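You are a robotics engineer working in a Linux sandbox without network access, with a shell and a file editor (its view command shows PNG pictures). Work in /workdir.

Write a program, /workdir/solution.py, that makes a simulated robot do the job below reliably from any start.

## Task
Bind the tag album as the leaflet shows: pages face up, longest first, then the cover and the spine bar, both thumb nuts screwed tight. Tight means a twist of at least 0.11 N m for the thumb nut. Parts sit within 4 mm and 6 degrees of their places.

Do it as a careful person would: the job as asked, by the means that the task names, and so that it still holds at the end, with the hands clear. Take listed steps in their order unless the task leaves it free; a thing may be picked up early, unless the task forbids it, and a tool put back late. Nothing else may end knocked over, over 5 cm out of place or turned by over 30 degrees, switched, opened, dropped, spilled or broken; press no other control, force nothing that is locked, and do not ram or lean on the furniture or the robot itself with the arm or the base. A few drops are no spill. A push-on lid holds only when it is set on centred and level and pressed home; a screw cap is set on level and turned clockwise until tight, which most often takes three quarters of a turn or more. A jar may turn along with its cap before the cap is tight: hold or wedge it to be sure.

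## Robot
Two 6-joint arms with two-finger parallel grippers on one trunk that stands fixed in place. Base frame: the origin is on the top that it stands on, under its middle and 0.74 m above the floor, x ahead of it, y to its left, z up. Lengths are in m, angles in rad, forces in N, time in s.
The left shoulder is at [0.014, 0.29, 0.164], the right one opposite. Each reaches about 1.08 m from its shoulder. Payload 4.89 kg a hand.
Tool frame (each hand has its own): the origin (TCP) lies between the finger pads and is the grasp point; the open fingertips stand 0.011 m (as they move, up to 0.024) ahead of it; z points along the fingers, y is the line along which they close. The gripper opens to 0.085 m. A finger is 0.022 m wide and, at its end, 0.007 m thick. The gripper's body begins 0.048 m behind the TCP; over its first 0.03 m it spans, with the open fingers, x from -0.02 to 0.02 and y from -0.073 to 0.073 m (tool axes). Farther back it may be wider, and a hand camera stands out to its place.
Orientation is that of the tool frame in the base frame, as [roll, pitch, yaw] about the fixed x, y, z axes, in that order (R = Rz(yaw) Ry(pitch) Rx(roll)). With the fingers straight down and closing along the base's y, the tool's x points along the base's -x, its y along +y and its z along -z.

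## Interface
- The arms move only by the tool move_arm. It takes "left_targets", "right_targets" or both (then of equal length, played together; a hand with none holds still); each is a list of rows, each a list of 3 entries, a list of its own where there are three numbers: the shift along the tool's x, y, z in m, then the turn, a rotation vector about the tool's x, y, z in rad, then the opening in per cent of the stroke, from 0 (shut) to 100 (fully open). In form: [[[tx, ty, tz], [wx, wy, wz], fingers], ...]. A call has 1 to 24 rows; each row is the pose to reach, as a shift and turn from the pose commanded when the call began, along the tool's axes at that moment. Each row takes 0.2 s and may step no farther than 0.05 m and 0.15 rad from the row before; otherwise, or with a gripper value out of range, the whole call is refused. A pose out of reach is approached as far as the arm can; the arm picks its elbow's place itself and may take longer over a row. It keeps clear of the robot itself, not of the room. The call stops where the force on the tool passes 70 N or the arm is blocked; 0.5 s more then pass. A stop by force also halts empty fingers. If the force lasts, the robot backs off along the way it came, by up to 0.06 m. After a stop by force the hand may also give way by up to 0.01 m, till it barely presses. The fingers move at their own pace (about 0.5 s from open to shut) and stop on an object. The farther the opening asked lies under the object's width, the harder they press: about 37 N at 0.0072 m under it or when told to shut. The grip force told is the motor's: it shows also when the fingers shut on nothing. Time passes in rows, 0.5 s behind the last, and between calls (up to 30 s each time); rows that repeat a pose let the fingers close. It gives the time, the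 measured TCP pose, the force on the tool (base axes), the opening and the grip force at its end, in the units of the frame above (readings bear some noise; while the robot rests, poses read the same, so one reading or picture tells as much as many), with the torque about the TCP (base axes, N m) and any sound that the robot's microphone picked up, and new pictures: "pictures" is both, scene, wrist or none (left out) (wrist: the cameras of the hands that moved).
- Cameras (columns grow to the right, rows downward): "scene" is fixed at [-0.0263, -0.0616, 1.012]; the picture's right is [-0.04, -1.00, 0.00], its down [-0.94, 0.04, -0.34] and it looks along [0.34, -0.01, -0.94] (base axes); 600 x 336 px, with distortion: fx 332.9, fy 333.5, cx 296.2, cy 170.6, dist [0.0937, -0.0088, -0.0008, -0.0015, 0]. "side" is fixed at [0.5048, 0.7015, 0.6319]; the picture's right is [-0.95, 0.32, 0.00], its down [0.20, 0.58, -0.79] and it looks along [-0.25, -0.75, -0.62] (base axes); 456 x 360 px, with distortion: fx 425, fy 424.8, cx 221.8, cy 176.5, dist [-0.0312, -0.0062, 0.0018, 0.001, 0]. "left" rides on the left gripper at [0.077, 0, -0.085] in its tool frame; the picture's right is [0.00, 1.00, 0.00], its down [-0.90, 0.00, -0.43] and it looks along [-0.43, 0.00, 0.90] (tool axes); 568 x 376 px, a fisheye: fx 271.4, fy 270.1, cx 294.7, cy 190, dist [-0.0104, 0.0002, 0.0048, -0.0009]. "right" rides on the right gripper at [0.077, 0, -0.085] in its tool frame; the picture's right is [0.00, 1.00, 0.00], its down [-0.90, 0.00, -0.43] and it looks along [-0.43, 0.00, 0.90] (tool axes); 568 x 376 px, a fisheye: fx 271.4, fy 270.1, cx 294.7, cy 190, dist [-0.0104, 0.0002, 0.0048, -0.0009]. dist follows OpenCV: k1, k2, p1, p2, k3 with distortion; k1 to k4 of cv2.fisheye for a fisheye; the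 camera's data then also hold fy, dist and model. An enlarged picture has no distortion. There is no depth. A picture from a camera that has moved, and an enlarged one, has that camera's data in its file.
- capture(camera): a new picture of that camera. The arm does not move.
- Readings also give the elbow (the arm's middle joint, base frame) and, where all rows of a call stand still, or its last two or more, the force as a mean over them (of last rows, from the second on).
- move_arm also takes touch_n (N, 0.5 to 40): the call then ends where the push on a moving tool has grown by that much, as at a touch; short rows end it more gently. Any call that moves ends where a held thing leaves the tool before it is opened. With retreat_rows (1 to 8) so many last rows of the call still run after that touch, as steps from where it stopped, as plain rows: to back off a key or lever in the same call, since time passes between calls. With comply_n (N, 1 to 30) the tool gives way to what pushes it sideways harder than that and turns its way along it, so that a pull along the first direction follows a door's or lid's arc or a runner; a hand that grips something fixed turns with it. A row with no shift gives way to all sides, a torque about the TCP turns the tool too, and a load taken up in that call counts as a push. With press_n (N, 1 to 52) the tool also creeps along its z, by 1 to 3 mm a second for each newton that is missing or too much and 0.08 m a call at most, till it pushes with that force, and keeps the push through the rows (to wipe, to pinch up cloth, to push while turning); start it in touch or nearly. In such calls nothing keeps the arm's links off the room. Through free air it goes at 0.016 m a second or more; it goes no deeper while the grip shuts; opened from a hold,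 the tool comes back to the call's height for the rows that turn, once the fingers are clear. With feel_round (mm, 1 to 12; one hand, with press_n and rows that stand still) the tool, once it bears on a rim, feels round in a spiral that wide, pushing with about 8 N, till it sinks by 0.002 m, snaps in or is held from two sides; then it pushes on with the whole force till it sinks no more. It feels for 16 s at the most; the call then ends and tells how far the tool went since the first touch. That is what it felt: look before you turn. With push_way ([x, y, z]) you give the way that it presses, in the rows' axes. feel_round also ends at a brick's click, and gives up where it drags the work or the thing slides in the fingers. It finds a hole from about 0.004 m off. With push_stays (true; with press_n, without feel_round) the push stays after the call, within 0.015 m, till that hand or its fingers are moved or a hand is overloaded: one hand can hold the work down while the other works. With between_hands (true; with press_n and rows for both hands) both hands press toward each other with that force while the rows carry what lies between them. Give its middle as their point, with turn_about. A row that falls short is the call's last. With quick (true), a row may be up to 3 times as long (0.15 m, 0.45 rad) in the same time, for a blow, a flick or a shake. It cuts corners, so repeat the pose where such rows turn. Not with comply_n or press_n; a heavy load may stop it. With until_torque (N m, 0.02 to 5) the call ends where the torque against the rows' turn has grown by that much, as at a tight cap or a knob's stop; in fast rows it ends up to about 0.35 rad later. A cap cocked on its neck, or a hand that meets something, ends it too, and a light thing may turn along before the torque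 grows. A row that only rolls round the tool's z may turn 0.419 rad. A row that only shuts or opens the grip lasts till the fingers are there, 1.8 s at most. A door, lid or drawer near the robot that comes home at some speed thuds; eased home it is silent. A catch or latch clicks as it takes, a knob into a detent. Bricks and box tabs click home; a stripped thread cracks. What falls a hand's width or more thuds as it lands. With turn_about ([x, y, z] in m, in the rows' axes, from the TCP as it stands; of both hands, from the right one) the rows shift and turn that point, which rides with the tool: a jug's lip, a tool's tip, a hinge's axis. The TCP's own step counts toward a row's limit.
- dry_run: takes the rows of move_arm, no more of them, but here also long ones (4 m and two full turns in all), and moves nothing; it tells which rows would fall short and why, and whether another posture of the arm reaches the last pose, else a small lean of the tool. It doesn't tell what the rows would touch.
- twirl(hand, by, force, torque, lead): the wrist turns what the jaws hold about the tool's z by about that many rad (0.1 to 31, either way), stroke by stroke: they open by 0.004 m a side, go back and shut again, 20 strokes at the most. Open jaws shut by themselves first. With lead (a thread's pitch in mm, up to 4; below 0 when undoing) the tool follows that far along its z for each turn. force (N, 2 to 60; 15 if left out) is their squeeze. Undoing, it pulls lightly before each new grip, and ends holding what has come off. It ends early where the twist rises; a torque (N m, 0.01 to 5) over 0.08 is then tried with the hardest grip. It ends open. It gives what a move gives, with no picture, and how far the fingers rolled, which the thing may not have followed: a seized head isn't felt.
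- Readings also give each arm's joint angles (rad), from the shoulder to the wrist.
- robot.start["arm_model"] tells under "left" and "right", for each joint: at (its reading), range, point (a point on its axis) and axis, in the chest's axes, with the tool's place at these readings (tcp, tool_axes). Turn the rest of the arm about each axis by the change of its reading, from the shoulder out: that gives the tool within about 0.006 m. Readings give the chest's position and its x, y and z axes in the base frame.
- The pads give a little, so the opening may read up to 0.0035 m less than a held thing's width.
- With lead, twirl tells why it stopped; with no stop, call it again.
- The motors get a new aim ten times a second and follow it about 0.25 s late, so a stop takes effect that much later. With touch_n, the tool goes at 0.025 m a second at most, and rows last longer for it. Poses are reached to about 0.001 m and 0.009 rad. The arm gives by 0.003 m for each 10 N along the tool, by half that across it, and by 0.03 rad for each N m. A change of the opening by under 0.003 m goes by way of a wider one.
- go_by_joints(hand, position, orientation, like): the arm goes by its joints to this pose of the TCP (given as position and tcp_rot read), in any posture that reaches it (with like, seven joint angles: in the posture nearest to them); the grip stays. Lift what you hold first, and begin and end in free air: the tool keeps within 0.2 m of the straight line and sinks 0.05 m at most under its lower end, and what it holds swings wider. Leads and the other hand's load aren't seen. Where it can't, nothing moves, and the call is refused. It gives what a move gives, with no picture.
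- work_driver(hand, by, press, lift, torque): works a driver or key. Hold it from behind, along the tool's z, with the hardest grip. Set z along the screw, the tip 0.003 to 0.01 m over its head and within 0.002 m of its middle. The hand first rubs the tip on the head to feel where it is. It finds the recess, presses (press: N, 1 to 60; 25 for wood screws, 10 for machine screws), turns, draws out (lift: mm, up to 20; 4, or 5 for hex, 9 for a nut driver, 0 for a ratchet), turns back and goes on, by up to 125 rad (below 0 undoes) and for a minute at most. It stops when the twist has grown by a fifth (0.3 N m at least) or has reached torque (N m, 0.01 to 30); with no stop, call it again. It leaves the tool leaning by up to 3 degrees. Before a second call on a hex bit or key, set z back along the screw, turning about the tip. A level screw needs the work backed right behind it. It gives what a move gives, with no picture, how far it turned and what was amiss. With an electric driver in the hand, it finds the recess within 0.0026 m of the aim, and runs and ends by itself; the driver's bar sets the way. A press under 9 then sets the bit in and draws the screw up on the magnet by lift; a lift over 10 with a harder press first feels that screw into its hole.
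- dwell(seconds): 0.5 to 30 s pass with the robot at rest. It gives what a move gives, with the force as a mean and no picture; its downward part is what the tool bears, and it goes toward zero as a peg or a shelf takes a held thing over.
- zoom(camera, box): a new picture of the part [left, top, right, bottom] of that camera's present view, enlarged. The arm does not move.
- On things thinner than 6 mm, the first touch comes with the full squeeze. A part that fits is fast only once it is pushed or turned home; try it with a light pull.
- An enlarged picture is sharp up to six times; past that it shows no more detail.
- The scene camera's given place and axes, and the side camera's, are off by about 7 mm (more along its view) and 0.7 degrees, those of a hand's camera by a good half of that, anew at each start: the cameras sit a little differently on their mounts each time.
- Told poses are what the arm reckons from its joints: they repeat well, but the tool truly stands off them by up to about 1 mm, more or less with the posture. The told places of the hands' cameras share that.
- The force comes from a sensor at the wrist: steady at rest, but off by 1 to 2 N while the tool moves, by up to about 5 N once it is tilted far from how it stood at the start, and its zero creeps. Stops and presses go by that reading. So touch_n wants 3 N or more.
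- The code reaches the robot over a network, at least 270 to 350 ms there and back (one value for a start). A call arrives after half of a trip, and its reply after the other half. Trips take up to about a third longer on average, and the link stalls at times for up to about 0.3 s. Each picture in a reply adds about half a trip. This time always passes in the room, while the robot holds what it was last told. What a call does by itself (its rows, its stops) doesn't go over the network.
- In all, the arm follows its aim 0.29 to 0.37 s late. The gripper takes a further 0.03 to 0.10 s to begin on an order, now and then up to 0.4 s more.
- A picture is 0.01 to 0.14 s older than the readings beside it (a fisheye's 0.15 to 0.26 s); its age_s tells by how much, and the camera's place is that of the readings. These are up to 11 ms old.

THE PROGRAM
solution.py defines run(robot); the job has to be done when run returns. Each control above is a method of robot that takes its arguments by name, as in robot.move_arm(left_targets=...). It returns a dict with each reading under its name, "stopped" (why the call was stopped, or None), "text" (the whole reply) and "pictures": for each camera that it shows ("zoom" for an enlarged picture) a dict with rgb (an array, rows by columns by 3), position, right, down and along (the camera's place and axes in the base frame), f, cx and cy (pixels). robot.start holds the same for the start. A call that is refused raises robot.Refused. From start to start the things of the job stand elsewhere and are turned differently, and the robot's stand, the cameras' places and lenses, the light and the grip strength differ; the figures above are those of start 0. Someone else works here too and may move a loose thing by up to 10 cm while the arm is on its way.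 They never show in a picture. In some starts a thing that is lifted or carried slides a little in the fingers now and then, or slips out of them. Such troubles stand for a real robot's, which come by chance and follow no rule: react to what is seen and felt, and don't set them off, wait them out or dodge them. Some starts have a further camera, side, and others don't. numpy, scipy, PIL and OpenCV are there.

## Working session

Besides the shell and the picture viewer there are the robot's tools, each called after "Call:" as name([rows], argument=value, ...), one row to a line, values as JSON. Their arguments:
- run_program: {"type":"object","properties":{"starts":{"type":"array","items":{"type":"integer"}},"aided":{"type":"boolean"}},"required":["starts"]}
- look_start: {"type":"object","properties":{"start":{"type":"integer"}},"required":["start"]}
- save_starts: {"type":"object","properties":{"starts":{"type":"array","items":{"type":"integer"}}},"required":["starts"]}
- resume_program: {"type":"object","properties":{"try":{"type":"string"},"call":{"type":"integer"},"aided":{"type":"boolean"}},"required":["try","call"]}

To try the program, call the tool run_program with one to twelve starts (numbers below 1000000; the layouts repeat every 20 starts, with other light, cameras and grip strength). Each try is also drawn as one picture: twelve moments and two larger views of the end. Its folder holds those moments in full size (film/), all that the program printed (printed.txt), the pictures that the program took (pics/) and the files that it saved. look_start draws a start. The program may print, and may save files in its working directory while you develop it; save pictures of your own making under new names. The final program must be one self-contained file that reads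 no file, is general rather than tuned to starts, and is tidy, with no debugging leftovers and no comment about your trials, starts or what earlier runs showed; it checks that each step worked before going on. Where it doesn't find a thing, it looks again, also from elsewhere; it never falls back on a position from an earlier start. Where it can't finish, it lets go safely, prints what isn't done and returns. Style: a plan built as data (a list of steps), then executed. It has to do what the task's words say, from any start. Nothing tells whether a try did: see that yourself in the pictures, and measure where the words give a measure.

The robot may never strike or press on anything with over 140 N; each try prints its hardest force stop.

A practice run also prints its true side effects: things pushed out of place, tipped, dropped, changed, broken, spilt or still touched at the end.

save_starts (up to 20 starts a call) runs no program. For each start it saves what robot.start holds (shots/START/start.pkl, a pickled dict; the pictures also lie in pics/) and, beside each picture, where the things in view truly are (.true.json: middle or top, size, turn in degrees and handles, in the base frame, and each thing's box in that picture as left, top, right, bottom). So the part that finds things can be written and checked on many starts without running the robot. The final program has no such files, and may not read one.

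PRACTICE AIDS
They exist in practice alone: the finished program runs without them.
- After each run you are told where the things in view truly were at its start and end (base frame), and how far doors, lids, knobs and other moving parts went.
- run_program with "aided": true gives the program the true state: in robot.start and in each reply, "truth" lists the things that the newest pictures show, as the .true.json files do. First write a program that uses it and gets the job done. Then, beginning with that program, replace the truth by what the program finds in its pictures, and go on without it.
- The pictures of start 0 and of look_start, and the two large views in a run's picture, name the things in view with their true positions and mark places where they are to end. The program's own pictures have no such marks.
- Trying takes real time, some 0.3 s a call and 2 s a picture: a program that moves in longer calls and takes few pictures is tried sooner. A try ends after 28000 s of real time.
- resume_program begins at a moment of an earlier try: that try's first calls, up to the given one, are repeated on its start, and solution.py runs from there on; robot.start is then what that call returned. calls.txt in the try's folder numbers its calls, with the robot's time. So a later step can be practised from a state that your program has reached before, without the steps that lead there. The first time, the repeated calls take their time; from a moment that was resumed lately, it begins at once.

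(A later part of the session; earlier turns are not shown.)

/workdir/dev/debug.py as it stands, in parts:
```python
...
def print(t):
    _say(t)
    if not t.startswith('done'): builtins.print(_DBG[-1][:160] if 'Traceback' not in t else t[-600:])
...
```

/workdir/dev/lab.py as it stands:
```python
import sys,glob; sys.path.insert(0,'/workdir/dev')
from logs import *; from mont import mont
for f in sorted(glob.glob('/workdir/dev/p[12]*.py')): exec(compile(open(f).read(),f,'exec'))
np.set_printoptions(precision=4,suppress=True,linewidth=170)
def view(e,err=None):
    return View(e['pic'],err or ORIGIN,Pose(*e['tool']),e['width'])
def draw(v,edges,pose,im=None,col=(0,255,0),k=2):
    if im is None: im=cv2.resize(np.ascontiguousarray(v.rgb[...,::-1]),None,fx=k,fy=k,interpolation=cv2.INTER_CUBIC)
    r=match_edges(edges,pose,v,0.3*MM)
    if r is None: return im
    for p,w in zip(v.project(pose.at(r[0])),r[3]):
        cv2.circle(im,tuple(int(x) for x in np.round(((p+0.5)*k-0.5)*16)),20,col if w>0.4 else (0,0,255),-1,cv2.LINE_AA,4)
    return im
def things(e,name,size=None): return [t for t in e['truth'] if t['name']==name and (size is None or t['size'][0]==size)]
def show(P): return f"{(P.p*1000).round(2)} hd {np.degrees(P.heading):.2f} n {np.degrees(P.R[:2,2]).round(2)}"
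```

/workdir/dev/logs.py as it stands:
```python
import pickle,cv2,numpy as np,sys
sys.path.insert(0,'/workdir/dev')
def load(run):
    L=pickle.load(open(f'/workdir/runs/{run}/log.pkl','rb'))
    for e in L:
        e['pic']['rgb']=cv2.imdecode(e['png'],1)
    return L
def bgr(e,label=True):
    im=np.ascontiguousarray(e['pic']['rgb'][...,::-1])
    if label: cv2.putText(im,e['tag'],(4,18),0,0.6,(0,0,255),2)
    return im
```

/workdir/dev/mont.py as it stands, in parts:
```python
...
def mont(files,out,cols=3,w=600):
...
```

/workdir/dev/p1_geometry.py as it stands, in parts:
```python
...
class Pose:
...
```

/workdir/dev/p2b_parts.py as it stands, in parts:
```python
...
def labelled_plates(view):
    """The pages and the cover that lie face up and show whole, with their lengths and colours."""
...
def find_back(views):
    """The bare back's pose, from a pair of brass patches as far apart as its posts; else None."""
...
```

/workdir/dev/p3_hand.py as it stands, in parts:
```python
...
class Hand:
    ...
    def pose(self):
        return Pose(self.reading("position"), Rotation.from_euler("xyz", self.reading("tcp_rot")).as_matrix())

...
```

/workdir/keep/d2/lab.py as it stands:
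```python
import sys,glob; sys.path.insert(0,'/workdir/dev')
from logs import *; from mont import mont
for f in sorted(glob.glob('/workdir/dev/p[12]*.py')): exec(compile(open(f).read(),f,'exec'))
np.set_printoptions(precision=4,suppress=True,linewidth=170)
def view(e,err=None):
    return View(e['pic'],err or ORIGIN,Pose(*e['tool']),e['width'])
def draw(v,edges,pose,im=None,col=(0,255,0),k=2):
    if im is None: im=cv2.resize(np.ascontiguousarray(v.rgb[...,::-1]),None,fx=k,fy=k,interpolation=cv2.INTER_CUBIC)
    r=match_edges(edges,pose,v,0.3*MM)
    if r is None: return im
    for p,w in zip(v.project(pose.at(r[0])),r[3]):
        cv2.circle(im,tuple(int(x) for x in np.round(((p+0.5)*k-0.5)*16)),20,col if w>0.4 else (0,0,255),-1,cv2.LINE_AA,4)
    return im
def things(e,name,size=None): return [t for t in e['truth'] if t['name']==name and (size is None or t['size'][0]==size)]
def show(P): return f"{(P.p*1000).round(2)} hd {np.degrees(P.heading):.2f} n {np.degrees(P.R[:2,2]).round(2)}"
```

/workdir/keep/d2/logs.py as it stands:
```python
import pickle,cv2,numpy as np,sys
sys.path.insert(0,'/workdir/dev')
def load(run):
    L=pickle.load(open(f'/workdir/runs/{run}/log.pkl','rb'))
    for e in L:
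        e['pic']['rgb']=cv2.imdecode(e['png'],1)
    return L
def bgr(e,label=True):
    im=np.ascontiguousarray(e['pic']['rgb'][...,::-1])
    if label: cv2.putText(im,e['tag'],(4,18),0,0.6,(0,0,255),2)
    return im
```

```bash
cd /workdir; cp -r dev keep/d2; head -24 runs/022_start4/dbg.txt | cut -c1-160; cat > /tmp/t4.py <<'E'
exec(open('dev/lab.py').read())
L=pickle.load(open('runs/022_start4/log.pkl','rb'))[:19]
views=[]
for e in L:
    if 'survey' in e['tag']:
        e['pic']['rgb']=cv2.imdecode(e['png'],1)
        v=view(e,Pose(*e['err'])); views.append(v)
        print(e['tag'][:3],[(p.kind,round(p.length*1000),(p.pose.p*1000).round().tolist(),p.colour.round(2).tolist()) for p in labelled_plates(v)])
print(find_back(views[:4]),find_back(views))
mont([bgr(e) for e in L if 'survey' in e['tag']][:6],'/tmp/m.png',3,600)
E
python3 /tmp/t4.py
```

```text
[10s #5] done: make room for one hand to work
[42s #32] calib 6 [-1.71 -4.21 -7.84] [-0.5  -0.08 -0.44] misfit 0.08
[42s #32] done: calibrate the right hand's camera
[50s #36] pic7 the bar None sup 0.39 
[54s #39] pic8 the bar [242.1 145.3  17.4] hd -179.6 tilt 1.5 sup 0.91 err [-3.   0.3 -3.6] true yaw 0.0 tilt 0
[88s #66] trouble (find the parts): not all parts are to be found
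[92s #69] pic18 the bar None sup 0.41 
[96s #72] pic19 the bar [242.3 145.5  17.7] hd -179.6 tilt 1.4 sup 0.91 err [-2.7  0.5 -3.3] true yaw 0.0 tilt 0
[128s #99] trouble (find the parts): not all parts are to be found
[133s #102] pic29 the bar None sup 0.00 
[136s #105] pic30 the bar [242.4 144.8  19.1] hd -179.4 tilt 0.8 sup 0.91 err [-2.6 -0.2 -1.9] true yaw 0.0 tilt 0
[170s #132] trouble (find the parts): not all parts are to be found
[174s #135] pic40 the bar None sup 0.00 
[178s #138] pic41 the bar [242.5 145.1  18.7] hd -179.5 tilt 1.0 sup 0.91 err [-2.5  0.1 -2.3] true yaw 0.0 tilt 0
[211s #165] trouble (find the parts): not all parts are to be found
[216s #168] pic51 the bar None sup 0.44 
[220s #171] pic52 the bar [242.6 144.7  19. ] hd 0.6 tilt 1.0 sup 0.90 err [-2.4 -0.3 -2. ] true yaw 0.0 tilt 0
[255s #198] trouble (find the parts): not all parts are to be found
[260s #201] pic62 the bar None sup 0.40 
[264s #204] pic63 the bar [242.6 144.9  18.9] hd -179.4 tilt 1.2 sup 0.91 err [-2.5 -0.1 -2.1] true yaw 0.0 tilt 0
[300s #231] trouble (find the parts): not all parts are to be found
[305s #234] pic73 the bar None sup 0.23 
[308s #237] pic74 the bar [242.4 145.1  18.4] hd -179.5 tilt 1.1 sup 0.91 err [-2.6  0.1 -2.6] true yaw 0.0 tilt 0
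[345s #264] trouble (find the parts): not all parts are to be found
7 c [('page', 119, [353.0, -72.0, 20.0], [0.5400000214576721, -0.09000000357627869, -0.46000000834465027]), ('page', 140, [453.0, -61.0, 19.0], [-0.28999999165534973, 0.36000001430511475, -0.07000000029802322]), ('page', 160, [252.0, -52.0, 20.0], [-0.09000000357627869, -0.33000001311302185, 0.41999998688697815])]
8 c [('cover', 99, [436.0, 134.0, 21.0], [-0.03999999910593033, -0.03999999910593033, 0.07999999821186066]), ('page', 119, [354.0, -72.0, 20.0], [0.5299999713897705, -0.09000000357627869, -0.4399999976158142]), ('page', 159, [254.0, -53.0, 19.0], [-0.09000000357627869, -0.3199999928474426, 0.41999998688697815])]
9 c [('page', 119, [356.0, -70.0, 23.0], [0.5199999809265137, -0.09000000357627869, -0.4300000071525574]), ('page', 159, [256.0, -54.0, 21.0], [-0.09000000357627869, -0.3199999928474426, 0.4099999964237213]), ('page', 110, [454.0, 355.0, 18.0], [0.2199999988079071, -0.25, 0.029999999329447746])]
10  [('page', 149, [354.0, 374.0, 21.0], [-0.41999998688697815, -0.10999999940395355, 0.5299999713897705]), ('page', 129, [253.0, 363.0, 18.0], [0.33000001311302185, 0.18000000715255737, -0.5099999904632568]), ('page', 110, [456.0, 354.0, 17.0], [0.2199999988079071, -0.25, 0.029999999329447746])]
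11  [('page', 149, [355.0, 374.0, 18.0], [-0.41999998688697815, -0.10999999940395355, 0.5400000214576721]), ('page', 129, [254.0, 363.0, 20.0], [0.3199999928474426, 0.18000000715255737, -0.5]), ('page', 110, [458.0, 353.0, 16.0], [0.2199999988079071, -0.25, 0.019999999552965164])]
12  [('page', 150, [353.0, 374.0, 20.0], [-0.4300000071525574, -0.11999999731779099, 0.550000011920929]), ('page', 130, [253.0, 363.0, 20.0], [0.33000001311302185, 0.1899999976158142, -0.5199999809265137]), ('page', 110, [454.0, 355.0, 19.0], [0.2199999988079071, -0.25, 0.029999999329447746])]
13  [('page', 119, [356.0, -74.0, 18.0], [0.5299999713897705, -0.09000000357627869, -0.4399999976158142]), ('page', 160, [255.0, -51.0, 24.0], [-0.09000000357627869, -0.3199999928474426, 0.41999998688697815])]
14  [('cover', 100, [436.0, 134.0, 21.0], [-0.03999999910593033, -0.03999999910593033, 0.07999999821186066]), ('page', 119, [354.0, -72.0, 20.0], [0.5299999713897705, -0.09000000357627869, -0.4399999976158142]), ('page', 139, [457.0, -62.0, 15.0], [-0.2800000011920929, 0.3499999940395355, -0.07000000029802322]), ('page', 159, [254.0, -53.0, 19.0], [-0.09000000357627869, -0.3199999928474426, 0.41999998688697815])]
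15  [('page', 139, [455.0, -63.0, 20.0], [-0.25999999046325684, 0.33000001311302185, -0.07000000029802322]), ('page', 119, [355.0, -73.0, 20.0], [0.5400000214576721, -0.09000000357627869, -0.4399999976158142]), ('cover', 100, [439.0, 134.0, 18.0], [-0.03999999910593033, -0.029999999329447746, 0.07000000029802322])]
16  [('page', 119, [353.0, -72.0, 17.0], [0.5400000214576721, -0.09000000357627869, -0.44999998807907104]), ('page', 139, [454.0, -61.0, 18.0], [-0.2800000011920929, 0.3400000035762787, -0.07000000029802322]), ('page', 160, [252.0, -53.0, 19.0], [-0.09000000357627869, -0.33000001311302185, 0.41999998688697815])]
17  []
18  [('page', 119, [353.0, -72.0, 20.0], [0.5400000214576721, -0.09000000357627869, -0.44999998807907104]), ('page', 140, [453.0, -61.0, 19.0], [-0.28999999165534973, 0.36000001430511475, -0.07000000029802322]), ('page', 160, [252.0, -53.0, 20.0], [-0.09000000357627869, -0.33000001311302185, 0.41999998688697815])]
None None
```

View /tmp/m.png

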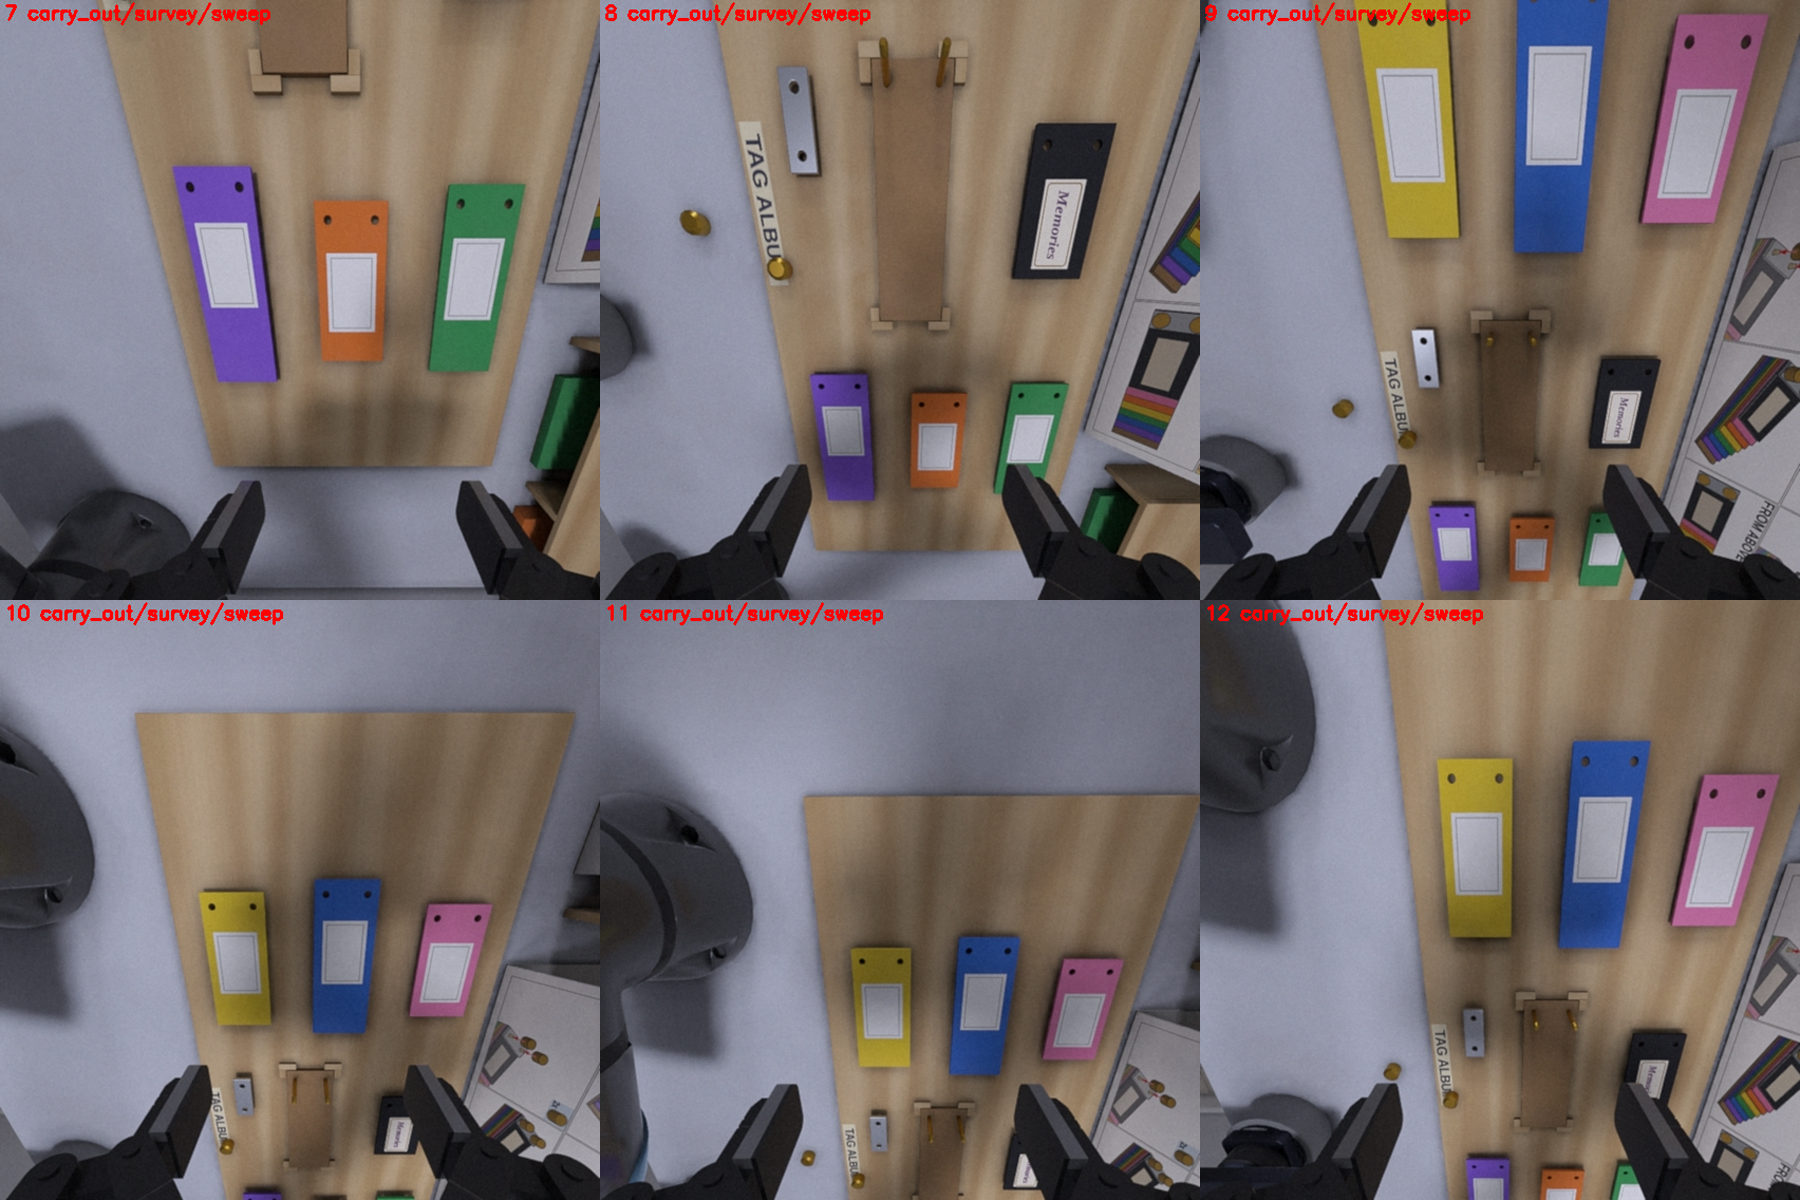

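```bash
cd /workdir && ls && wc -l dev/*.py && cat dev/p2b_parts.py
```

```text
build.sh
dev
keep
pics
runs
shots
solution.py
start0
truth.txt
    59 dev/base.py
    20 dev/cam.py
   100 dev/collect.py
    91 dev/debug.py
     6 dev/ed.py
    15 dev/lab.py
    11 dev/logs.py
    16 dev/mont.py
   226 dev/p1_geometry.py
   108 dev/p2a_fit.py
   246 dev/p2b_parts.py
   228 dev/p3_hand.py
   324 dev/p4_bench.py
   492 dev/p5_job.py
    23 dev/x_exp.py
    14 dev/x_feas.py
    12 dev/x_flip.py
    13 dev/x_stuck.py
    31 dev/x_torque.py
  2035 total


# ---------------------------------------------------------------- the parts

WIDTH, THICKNESS = 0.056, 0.004       # of the pages, the cover and the bar
POSTS = (-0.018, 0.018)               # to either side of the album's middle line
POST_HEIGHT = 0.040
BACK_LENGTH, LIP = 0.170, 0.012       # LIP: from the holes to the spine end
LABELS = {"page": (-0.0821, -0.0219, 0.0402), "cover": (-0.0801, -0.0199, 0.0302)}     # from, to, width
NUT_RADIUS, NUT_HEIGHT = 0.009, 0.014
LOWEST, HIGHEST = -0.02, 0.10         # where a part at rest may seem to be
FREE = (0.02, 0.02, 0.02, 0.3, 0.3, 0.3)
FLAT = (0.02, 0.02, 0.02, 0.002, 0.002, 0.3)
SHIFTED = (0.02, 0.02, 0.02, 0.01, 0.01, 0.02)
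ROUND = (0.01, 0.01, 0.01, 0.4, 0.4, 0.001)
TURNED_OVER = Pose(-THICKNESS * UP, turn([np.pi, 0, 0]))


def face_points(low, high, z):
    return np.array([[x, y, z] for x in np.linspace(low, high, int((high - low) / 0.005) + 2)
                     for y in np.linspace(-WIDTH / 2, WIDTH / 2, 13)])


@dataclass(eq=False)
class Plate:
    """A page, the cover or the bar. Its origin is on top between the holes; x points to the spine end."""
    kind: str
    length: float
    lip: float = LIP
    colour: np.ndarray = None
    pose: Pose = None
    home: Pose = None

    def __str__(self):
        return f"the {self.length / MM:.0f} mm page" if self.kind == "page" else f"the {self.kind}"

    def corners(self, z=0.0):
        return rectangle(self.lip - self.length, self.lip, WIDTH, z)

    @property
    def centre(self):
        return np.array([self.lip - self.length / 2, 0, -THICKNESS / 2])

    @property
    def bulk(self):
        return face_points(self.lip - self.length, self.lip, -THICKNESS / 2)

    @property
    def supports(self):
        """Points on the two ribs that it lies on at first."""
        if self.kind == "bar":
            ribs = [[x, y] for x in (-0.006, 0, 0.006) for y in (-0.012, -0.006, 0.006, 0.012)]
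        else:
            ribs = [[self.centre[0] + end * (self.length / 2 - inset), y] for end in (-1, 1)
                    for inset in (0.022, 0.030) for y in np.linspace(-0.02, 0.02, 9)]
        return self.home.at([[x, y, -THICKNESS] for x, y in ribs])

    def covers(self, point):
        x, y, _ = self.pose.inverse().at(point) - self.centre
        return abs(x) < self.length / 2 and abs(y) < WIDTH / 2

    @property
    def edges(self):
        if self.kind not in LABELS:       # the bar's sides mirror what is near: only its top shows plainly
            return np.concatenate([drawn(self.corners())] + [drawn(circle(0.0033, 0, y)) for y in POSTS])
        body = solid(self.corners(-THICKNESS), self.corners())
        holes = [solid(circle(0.003, -THICKNESS, y)[::-1], circle(0.003, 0, y)[::-1]) for y in POSTS]
        label = drawn(rectangle(*LABELS[self.kind], 0.45 * MM))
        return np.concatenate([body[body[:, 0, 0] > self.lip - self.length + 3 * MM], label, *holes])

    def colour_in(self, view, pose):
        """The tint between the holes and along the margins."""
        points = [[x, y, 0] for x in np.linspace(-0.018, 0.008, 9) for y in (-0.008, 0, 0.008)]
        points += [[x, y, 0] for x in np.linspace(-0.08, -0.02, 9) for y in (-0.024, 0.024)]
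        points = pose.at(points)[None]
        tints = tint(view.sample(view.smooth, points))[view.shows(points)]
        return np.median(tints, axis=0) if len(tints) else np.full(3, np.inf)

    def length_in(self, view, pose):
        """How far it is to the first clear edge behind the label, or None if that does not show."""
        lengths = np.arange(0.097, BACK_LENGTH + 0.02, 0.1 * MM)
        z = -THICKNESS if pose.inverse().at(view.camera.p)[0] < self.lip - self.length else 0
        points = pose.at([[[self.lip - length, y, z] for y in np.linspace(-0.02, 0.02, 11)] for length in lengths])
        strength = np.linalg.norm([np.median(view.sample(slope, points), axis=1) for slope in view.slopes], axis=(0, 2))
        first = int(np.argmax((strength > 2 * view.faint) & (np.gradient(strength) > 0)))
        end = first + int(np.argmax(strength[first:first + 40]))
        return float(lengths[end]) if end and view.shows(points[end]).all() else None


def post_edges(posts, bare):
    """The top stretch of these posts, in the axes of the back: its origin is between their feet."""
    edges = []
    for y in posts:
        tip = circle(1.5 * MM, POST_HEIGHT, y)
        shaft = solid(circle(2.5 * MM, POST_HEIGHT - bare, y), circle(2.5 * MM, POST_HEIGHT - MM, y), tip)
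        edges += [shaft[shaft[:, 0, 2] > POST_HEIGHT - bare + 0.1 * MM], drawn(tip)]
    return np.concatenate(edges)


BACK_CORNERS = rectangle(LIP - BACK_LENGTH, LIP, WIDTH, 0.0)
BACK_EDGES = np.concatenate([drawn(BACK_CORNERS), post_edges(POSTS, POST_HEIGHT)])
BAR_HOLES = np.concatenate([drawn(circle(0.00315, 0, y, 32)) for y in POSTS])
NUT_TOP = circle(0.0059, NUT_HEIGHT / 2)
NUT_RINGS = [circle(NUT_RADIUS, -NUT_HEIGHT / 2), circle(NUT_RADIUS, NUT_HEIGHT / 2 - 0.0025), NUT_TOP]
NUT_EDGES = np.concatenate([solid(*NUT_RINGS), drawn(NUT_TOP), drawn(circle(0.003, -NUT_HEIGHT / 2), -UP)])


@dataclass(eq=False)
class Nut:
    """A thumb nut. Its origin is its middle; z points from its hole to its closed top."""
    pose: Pose
    bulk = np.concatenate(NUT_RINGS)


# ---------------------------------------------------------------- finding the parts

def rectangle_poses(view, corners):
    """The poses, face to the camera, in which a rectangle would look like one of the view's quads."""
    poses = []
    middle = corners.mean(axis=0)
    for quad in view.quads:
        flat = (quad - view.middle) / view.focal
        if cv2.contourArea(flat.astype(np.float32), oriented=True) > 0:
            flat = flat[::-1]
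        for first in range(4):
            _, turns, shifts, errors = cv2.solvePnPGeneric(
                corners - middle, np.roll(flat, first, axis=0), np.eye(3), None, flags=cv2.SOLVEPNP_IPPE)
            for spin, shift, error in zip(turns, shifts, errors.ravel()):
                if error * shift[2, 0] < 1.5 * MM:
                    pose = view.camera @ Pose(shift.ravel(), turn(spin.ravel())) @ level(-middle, 0)
                    if LOWEST < pose.at(middle)[2] < HIGHEST:
                        poses.append(pose)
    return poses


def clusters(items, place, distance):
    """Groups the items whose places lie close together."""
    groups = []
    for item in items:
        for group in groups:
            if np.linalg.norm(place(group[0]) - place(item)) < distance:
                group.append(item)
                break
        else:
            groups.append([item])
    return groups


def merged(points, distance):
    return [np.median(group, axis=0) for group in clusters(points, np.array, distance)]


def labelled_plates(view):
    """The pages and the cover that lie face up and show whole, with their lengths and colours."""
    stubs = {kind: Plate(kind, BACK_LENGTH).edges for kind in LABELS}
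    stubs = {kind: edges[edges[:, 0, 0] > -0.085] for kind, edges in stubs.items()}
    guesses = [(kind, pose) for kind, label in LABELS.items()
               for pose in rectangle_poses(view, rectangle(*label, 0)) if pose.tilt < 0.5]
    plates = []
    for group in clusters(guesses, lambda guess: view.project(guess[1].at([-0.051, 0, 0])), 20):
        matches = {kind: best_fit(edges, [view], [pose for own, pose in group if own == kind], 2 * MM, FREE, tries=3)
                   for kind, edges in stubs.items()}
        kind = max(matches, key=lambda name: matches[name].support)
        pose = matches[kind].pose
        if matches[kind].support > 0.78 and view.shows(pose.at(stubs[kind][:, 0])).all():
            plate = Plate(kind, 0.12, pose=pose)
            plate.colour = plate.colour_in(view, pose)
            plate.length = plate.length_in(view, pose)
            if plate.length:
                plates.append(plate)
    return plates


def find_plate(plate, view, guesses=()):
    """The plate's pose in a view, at one of the guesses or else anywhere; None if it does not show."""
    edges = plate.edges

    def plausible(pose):
        if abs(unit(view.camera.p - pose.at(plate.centre)) @ pose.R[:, 2]) < 0.3:
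            return False
        return plate.colour is None or np.linalg.norm(plate.colour_in(view, pose) - plate.colour) < 0.25

    outlines = rectangle_poses(view, plate.corners())
    candidates = outlines + list(guesses)
    if plate.kind in LABELS:
        candidates += [pose @ TURNED_OVER for pose in outlines]
        candidates += rectangle_poses(view, rectangle(*LABELS[plate.kind], 0))
    match = best_fit(edges, [view], list(filter(plausible, candidates)), 2 * MM, FREE, tries=10)
    if not match.pose or view.shows(match.pose.at(edges[:, 0])).mean() < 0.6 or not plausible(match.pose):
        return None
    foreseen = any(np.linalg.norm(guess.p - match.pose.p) < 0.01 for guess in guesses)
    return match.pose if match.support > (0.72 if foreseen or plate.kind in LABELS else 0.8) else None


def find_back(views):
    """The bare back's pose, from a pair of brass patches as far apart as its posts; else None."""
    guesses = []
    for view in views:
        spots = merged([view.on_plane(ray, 0.034) for ray, thin, _ in view.brass if thin < 0.05], 4 * MM)
        guesses += [level((one + other) / 2 - UP * POST_HEIGHT / 2, heading_of(np.cross(one - other, UP)))
                    for one in spots for other in spots if abs(np.linalg.norm(one - other) - np.ptp(POSTS)) < 3 * MM]
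    guesses = [guess.nudged([0, 0, 0, 0, 0, spin]) for guess in guesses for spin in (-0.04, 0, 0.04)]
    match = best_fit(BACK_EDGES, views, guesses, 3 * MM, FLAT)
    return match.pose if match.support > 0.45 else None


def nut_spots(view, but=()):
    """Where golden patches of a nut's size and shape lie, but for those of the nuts at these points."""
    spots = []
    for ray, thin, long in view.brass:
        distance = 0.019 / np.sqrt(thin * long + 1e-9)
        z = view.camera.p[2] + distance * ray[2]
        known = any(np.linalg.norm(np.cross(point - view.camera.p, ray)) < 0.011 for point in but)
        if long < 1.6 * thin and LOWEST - 0.2 * distance < z < HIGHEST and not known:
            spots.append(view.on_plane(ray, np.clip(z, NUT_HEIGHT / 2, 0.055)))
    return merged(spots, 0.025)


def fit_nut(views, guesses, reach):
    """The pose of a nut near one of the guesses, or None."""
    match = best_fit(NUT_EDGES, views, guesses, reach, ROUND, tries=len(guesses))
    if match.support < 0.68:
        return None
    red, _, blue = views[-1].sample(views[-1].smooth, match.pose.at(0.85 * Nut.bulk)[None])[0].T
    return match.pose if np.percentile((blue + 6) / (red + 6), 30) < 0.5 else None


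def find_nut(view, spot):
    """The pose of a nut that stands, leans, lies or is upside down at this spot, or None."""
    axes = [UP, -UP] + [turn(way(heading) * tilt) @ UP for tilt, count in ((0.6, 6), (np.pi / 2, 12), (2.5, 6))
                        for heading in np.arange(count) * 2 * np.pi / count]
    return fit_nut([view], [Pose(spot, swing(UP, axis)) for axis in axes], 2 * MM)


def camera_error(views, poses, keys):
    """How a camera truly sits, from one still thing's fitted poses in several views; and the misfit."""
    seen = [view.project(pose.at(keys)) for view, pose in zip(views, poses)]

    def misfit(values):
        error, points = ORIGIN.nudged(values[:6]), poses[0].nudged(values[6:]).at(keys)
        gaps = [(view.project(points, view.told @ error) - pixels).ravel() / view.focal[0] * 0.17
                for view, pixels in zip(views, seen)]
        return np.r_[np.concatenate(gaps) / (0.3 * MM), values[:3] / 0.006, values[3:6] / 0.01]

    result = least_squares(misfit, np.zeros(12), x_scale=MM)
    return ORIGIN.nudged(result.x[:6]), 0.3 * MM * float(np.sqrt(np.mean(result.fun[:-6] ** 2)))
```

```bash
cd /workdir && cat dev/p1_geometry.py dev/p2a_fit.py
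```

```text
"""Binds the tag album: the pages longest first, the cover, the spine bar and two thumb nuts.

One hand does the work while the other waits high above it. The working hand's camera is first
calibrated on a page. Every part is then measured by fitting a model of its edges to enlarged
pictures: where it lies, again in the fingers, and once more where it has been put.
"""
from dataclasses import dataclass
from functools import cached_property
from itertools import chain, product

import cv2
import numpy as np
from scipy.optimize import least_squares
from scipy.spatial.transform import Rotation

MM = 0.001
UP = np.array([0.0, 0.0, 1.0])


# ---------------------------------------------------------------- geometry

def unit(vector):
    return vector / np.linalg.norm(vector, axis=-1, keepdims=True)


def turn(rotvec):
    return Rotation.from_rotvec(rotvec).as_matrix()


def rotvec(matrix):
    return Rotation.from_matrix(matrix).as_rotvec()


def swing(start, end):
    """The shortest rotation that takes one unit vector to another."""
    axis = np.cross(start, end)
    size = np.linalg.norm(axis)
    if size < 1e-9:
        return np.eye(3) if start @ end > 0 else turn([np.pi, 0, 0])
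    return turn(axis / size * np.arctan2(size, start @ end))


def way(heading):
    return np.array([np.cos(heading), np.sin(heading), 0.0])


def heading_of(vector):
    return float(np.arctan2(vector[1], vector[0]))


def fingers_down(heading, lean=0.0):
    """Tool axes with the fingers down and the camera's side toward the heading, raised by the lean."""
    x = way(heading)
    return np.column_stack([x, np.cross(-UP, x), -UP]) @ turn([0, lean, 0])


@dataclass
class Pose:
    p: np.ndarray
    R: np.ndarray

    def __matmul__(self, other):
        return Pose(self.at(other.p), self.R @ other.R)

    def at(self, points):
        return np.asarray(points, float) @ self.R.T + self.p

    def inverse(self):
        return Pose(-self.R.T @ self.p, self.R.T)

    def shifted(self, shift):
        return Pose(self.p + shift, self.R)

    def at_height(self, z):
        return Pose(np.array([self.p[0], self.p[1], z]), self.R)

    def backed_off(self, distance):
        return self.shifted(-distance * self.R[:, 2])

    def nudged(self, change):
        """Shifted and turned along its own axes by a six-vector."""
        return self @ Pose(np.asarray(change[:3], float), turn(change[3:]))

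    @property
    def tilt(self):
        return float(np.arccos(np.clip(self.R[2, 2], -1, 1)))

    @property
    def heading(self):
        return heading_of(self.R[:, 0])


def level(position, heading):
    return Pose(np.array(position, float), turn(UP * heading))


ORIGIN = level([0, 0, 0], 0)
TURNED_ROUND = level([0, 0, 0], np.pi)


def between(start, end, step):
    """Poses along the straight line from start to end, no more than a row's step apart."""
    span = start.inverse() @ end
    change = np.r_[span.p, rotvec(span.R)]
    count = int(max(np.linalg.norm(change[:3]) / step, np.linalg.norm(change[3:]) / 0.141)) + 1
    return [start.nudged(change * share) for share in np.linspace(0, 1, count + 1)[1:]]


def tip_depth(opening):
    """How far the fingertips stand ahead of the TCP at this opening."""
    return float(np.sqrt(0.0572 ** 2 - (opening / 2 - 0.0053) ** 2) - 0.033)


# ---------------------------------------------------------------- pictures

def tint(rgb):
    """A colour without its brightness."""
    grey = np.mean(rgb, axis=-1, keepdims=True)
    return (rgb - grey) / (grey + 20)


def convex_patches(channel, levels, least_area):
    """The hulls of all nearly convex patches that stand above any of the levels."""
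    for threshold in levels:
        contours, _ = cv2.findContours((channel > threshold).astype(np.uint8), cv2.RETR_CCOMP, cv2.CHAIN_APPROX_SIMPLE)
        for contour in contours:
            area = -cv2.contourArea(contour, oriented=True)
            if area > least_area:
                hull = cv2.convexHull(contour)
                if len(hull) >= 4 and area > 0.7 * cv2.contourArea(hull):
                    yield hull


class View:
    """A hand camera's picture; `error` is how the camera truly sits against its told pose."""

    def __init__(self, picture, error, tool, opening):
        self.data, self.tool, self.opening = picture, tool, opening
        self.rgb = picture["rgb"]
        axes = np.column_stack([picture[key] for key in ("right", "down", "along")])
        self.told = Pose(np.array(picture["position"], float), turn(rotvec(axes)))
        self.camera = self.told @ error
        self.focal = np.array([picture["f"], picture.get("fy", picture["f"])])
        self.middle = np.array([picture["cx"], picture["cy"]])

    def project(self, points, camera=None):
        local = (camera or self.camera).inverse().at(points)
        flat = local[..., :2]
        if self.data.get("model") == "fisheye":
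            radius = np.linalg.norm(flat, axis=-1, keepdims=True) + 1e-12
            angle = np.arctan2(radius, local[..., 2:])
            bend = 1 + sum(k * angle ** (2 * n + 2) for n, k in enumerate(self.data["dist"]))
            flat = flat / radius * angle * bend
        else:
            flat = flat / np.maximum(local[..., 2:], 1e-3)
        return flat * self.focal + self.middle

    def rays(self, pixels):
        """Lines of sight through pixels of an enlarged picture."""
        flat = (pixels - self.middle) / self.focal
        return unit(np.concatenate([flat, np.ones_like(flat[..., :1])], axis=-1)) @ self.camera.R.T

    def on_plane(self, ray, z):
        return self.camera.p + ray * (z - self.camera.p[2]) / ray[2]

    def holds(self, pixels):
        return np.all((pixels >= 2) & (pixels < np.array(self.rgb.shape[1::-1]) - 3), axis=-1)

    def shows(self, points):
        """Which points lie within the picture and not behind a finger."""
        back = self.tool.inverse()
        eye = back.at(self.camera.p)
        sight = back.at(points) - eye
        enters, leaves = ((eye[0] - x) / np.maximum(-sight[..., 0], 1e-6) for x in (0.012, -0.012))
        past_tips = (tip_depth(self.opening) - eye[2]) / np.maximum(sight[..., 2], 1e-6)
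        last = np.minimum(np.minimum(leaves, past_tips), 1)
        hidden = (last > enters) & (np.abs(eye[1] + last * sight[..., 1]) > self.opening / 2 + MM)
        return self.holds(self.project(points)) & ~hidden

    def sample(self, image, points):
        """An image's values where a grid of points shows."""
        return cv2.remap(image, self.project(points).astype(np.float32), None, cv2.INTER_LINEAR)

    @cached_property
    def smooth(self):
        return cv2.GaussianBlur(self.rgb.astype(np.float32), (0, 0), 1.0)

    @cached_property
    def slopes(self):
        """Colour gradients along the columns and the rows, against the brightness around."""
        grey = self.smooth.mean(axis=2, keepdims=True)
        image = (2 * self.smooth - grey) / (cv2.GaussianBlur(grey, (0, 0), 15)[..., None] + 20)
        return [cv2.Sobel(image, -1, dx, 1 - dx, scale=1 / 8) for dx in (1, 0)]

    @cached_property
    def faint(self):
        """The edge strength that hardly stands out from the grain."""
        return 0.015 + 3 * float(np.median(np.linalg.norm(self.slopes[0], axis=-1)))

    @cached_property
    def quads(self):
        """The corners of all four-sided patches of some colour or brightness."""
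        logs = np.log(self.smooth + 12)
        red, green, blue = np.moveaxis(logs, -1, 0)
        found = {}
        for channel in (logs.min(axis=2) / 2, logs.max(axis=2) / 1.5, red - green, green - blue, red - blue):
            for signed in (channel, -channel):
                for hull in convex_patches(signed, np.arange(signed.min(), signed.max(), 0.05), 400):
                    quad = cv2.approxPolyN(hull, 4).reshape(-1, 2).astype(np.float32)
                    if cv2.contourArea(hull) > 0.93 * cv2.contourArea(quad) and self.holds(quad).all():
                        found[np.round(np.sort(quad, axis=0) / 3).tobytes()] = quad.astype(float)
        return list(found.values())

    @cached_property
    def brass(self):
        """The golden patches, each as its line of sight and the angles that it spans."""
        red, green, blue = np.moveaxis(np.log(self.smooth + 6), -1, 0)
        found = {}
        for hull in convex_patches((green - blue) * (red > green), np.arange(0.3, 1.3, 0.07), 12):
            rays = self.rays(hull[:, 0])
            axes = swing(UP, unit(rays.mean(axis=0)))
            local = rays @ axes
            middle, size, _ = cv2.minAreaRect((local[:, :2] / local[:, 2:]).astype(np.float32))
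            key = np.round(np.array(cv2.boundingRect(hull)) / 2).tobytes()
            found[key] = (axes @ unit(np.r_[middle, 1]), min(size), max(size))
        return list(found.values())


# ---------------------------------------------------------------- edge models and their fit

def circle(radius, z, y=0.0, sides=24):
    angles = np.arange(sides) * 2 * np.pi / sides
    return np.column_stack([radius * np.cos(angles), y + radius * np.sin(angles), np.full(sides, z)])


def rectangle(low, high, width, z):
    return np.array([[high, -width / 2, z], [high, width / 2, z], [low, width / 2, z], [low, -width / 2, z]])


def segments(starts, spans, one_face, other_face):
    """Edge samples as rows of (point, tangent, normal of one face, normal of the other)."""
    samples = []
    for start, span, one, other in zip(*np.broadcast_arrays(starts, spans, one_face, other_face)):
        count = int(np.linalg.norm(span) / (1.5 * MM)) + 1
        samples += [[start + span * (k + 0.5) / count, unit(span), one, other] for k in range(count)]
    return np.array(samples)


def drawn(ring, face=UP):
    """A closed line that shows whenever its face does."""
    return segments(ring, np.roll(ring, -1, axis=0) - ring, face, np.zeros(3))


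def solid(*rings):
    """The edges of a body given by its sections from the bottom up; clockwise ones make a hole."""
    rings = np.array(rings)
    along, up = np.roll(rings, -1, axis=1) - rings, np.diff(rings, axis=0)
    walls = unit(np.cross(along[:-1], up))
    faces = [-UP, *walls, UP]
    edges = [segments(rings[k], along[k], faces[k], faces[k + 1]) for k in range(len(rings))]
    edges += [segments(rings[k], up[k], walls[k], np.roll(walls[k], 1, axis=0)) for k in range(len(walls))]
    return np.concatenate(edges)


def match_edges(edges, pose, view, reach):
    """Pairs the samples that show with edges about `reach` near in the picture.

    Gives their points, how far off their edges lie (pixels), the normals, weights and the reach in pixels.
    """
    points = pose.at(edges[:, 0])
    facing = np.einsum("nfk,nk->nf", edges[:, 2:] @ pose.R.T, view.camera.p - points) > 0
    shown = (facing[:, 0] != facing[:, 1]) & view.shows(points)
    if not shown.any():
        return None
    edges, points = edges[shown], points[shown]
    pixels = view.project(points)
    tangents = unit(view.project(points + 0.1 * MM * edges[:, 1] @ pose.R.T) - pixels)
    normals = tangents[:, ::-1] * [1, -1]
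    width = np.clip(reach * view.focal[0] / np.mean(view.camera.inverse().at(points)[:, 2]), 1.2, 40)
    offsets = np.arange(-np.ceil(2 * width) - 1, np.ceil(2 * width) + 2)
    probes = (pixels[:, None] + offsets[:, None] * normals[:, None]).astype(np.float32)
    by_x, by_y = (cv2.remap(image, probes, None, cv2.INTER_LINEAR) for image in view.slopes)
    across, along = (np.linalg.norm(by_x * axis[:, :1, None] + by_y * axis[:, 1:, None], axis=-1)
                     for axis in (normals, tangents))
    strength = np.maximum(across - along, 0)
    before, middle, after = strength[:, :-2], strength[:, 1:-1], strength[:, 2:]
    peak = (middle > before) & (middle >= after)
    places = offsets[1:-1] + peak * 0.5 * (after - before) / np.maximum(2 * middle - before - after, 1e-9)
    worth = peak * middle ** 2 / (middle ** 2 + view.faint ** 2) * np.exp(-0.5 * (places / width) ** 2)
    best = np.arange(len(points)), np.argmax(worth * middle ** 0.25, axis=1)
    return edges[:, 0], places[best], normals, worth[best], width


@dataclass
class Match:
    """A pose with the share of its edges that the pictures bear out, and a score that also counts their number."""
    pose: Pose = None
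    support: float = 0.0
    score: float = -np.inf


def judge(edges, views, pose, reach):
    matches = [match_edges(edges, pose, view, reach) for view in views]
    weights = np.concatenate([match[3] for match in matches if match] or [[]])
    if len(weights) < 20:
        return Match()
    return Match(pose, float(weights.mean()), float(np.sum(weights - 0.5)))


def fit(edges, views, guess, reach, slack):
    """Lays the edges on those in the views; `slack` is the guess's doubt along and about its own axes."""
    pose = guess
    for span in np.r_[np.geomspace(reach, 0.3 * MM, 7), 0.3 * MM]:
        off = guess.inverse() @ pose
        rows, values = [np.diag(1 / np.array(slack))], [-np.r_[off.p, rotvec(off.R)] / slack]
        for view in views:
            match = match_edges(edges, pose, view, span)
            if match:
                points, gaps, normals, weights, width = match
                motions = np.concatenate([np.broadcast_to(np.eye(3), (len(points), 3, 3)),
                                          np.cross(np.eye(3), points[:, None])], axis=1)
                moved = view.project(pose.at(points[:, None] + 1e-5 * motions)) - view.project(pose.at(points))[:, None]
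                gain = np.sqrt(weights) / (2 * width)
                rows.append(np.einsum("npk,nk->np", moved / 1e-5, normals) * gain[:, None])
                values.append(gaps * gain)
        pose = pose.nudged(np.linalg.lstsq(np.concatenate(rows), np.concatenate(values), rcond=None)[0])
    return judge(edges, views, pose, 0.3 * MM)


def best_fit(edges, views, guesses, reach, slack, tries=6):
    """Fits the most promising guesses and gives the best outcome."""
    if len(guesses) > tries:
        guesses = sorted(guesses, key=lambda guess: -judge(edges, views, guess, reach / 2).score)[:tries]
    return max([fit(edges, views, guess, reach, slack) for guess in guesses], key=lambda m: m.score, default=Match())
```

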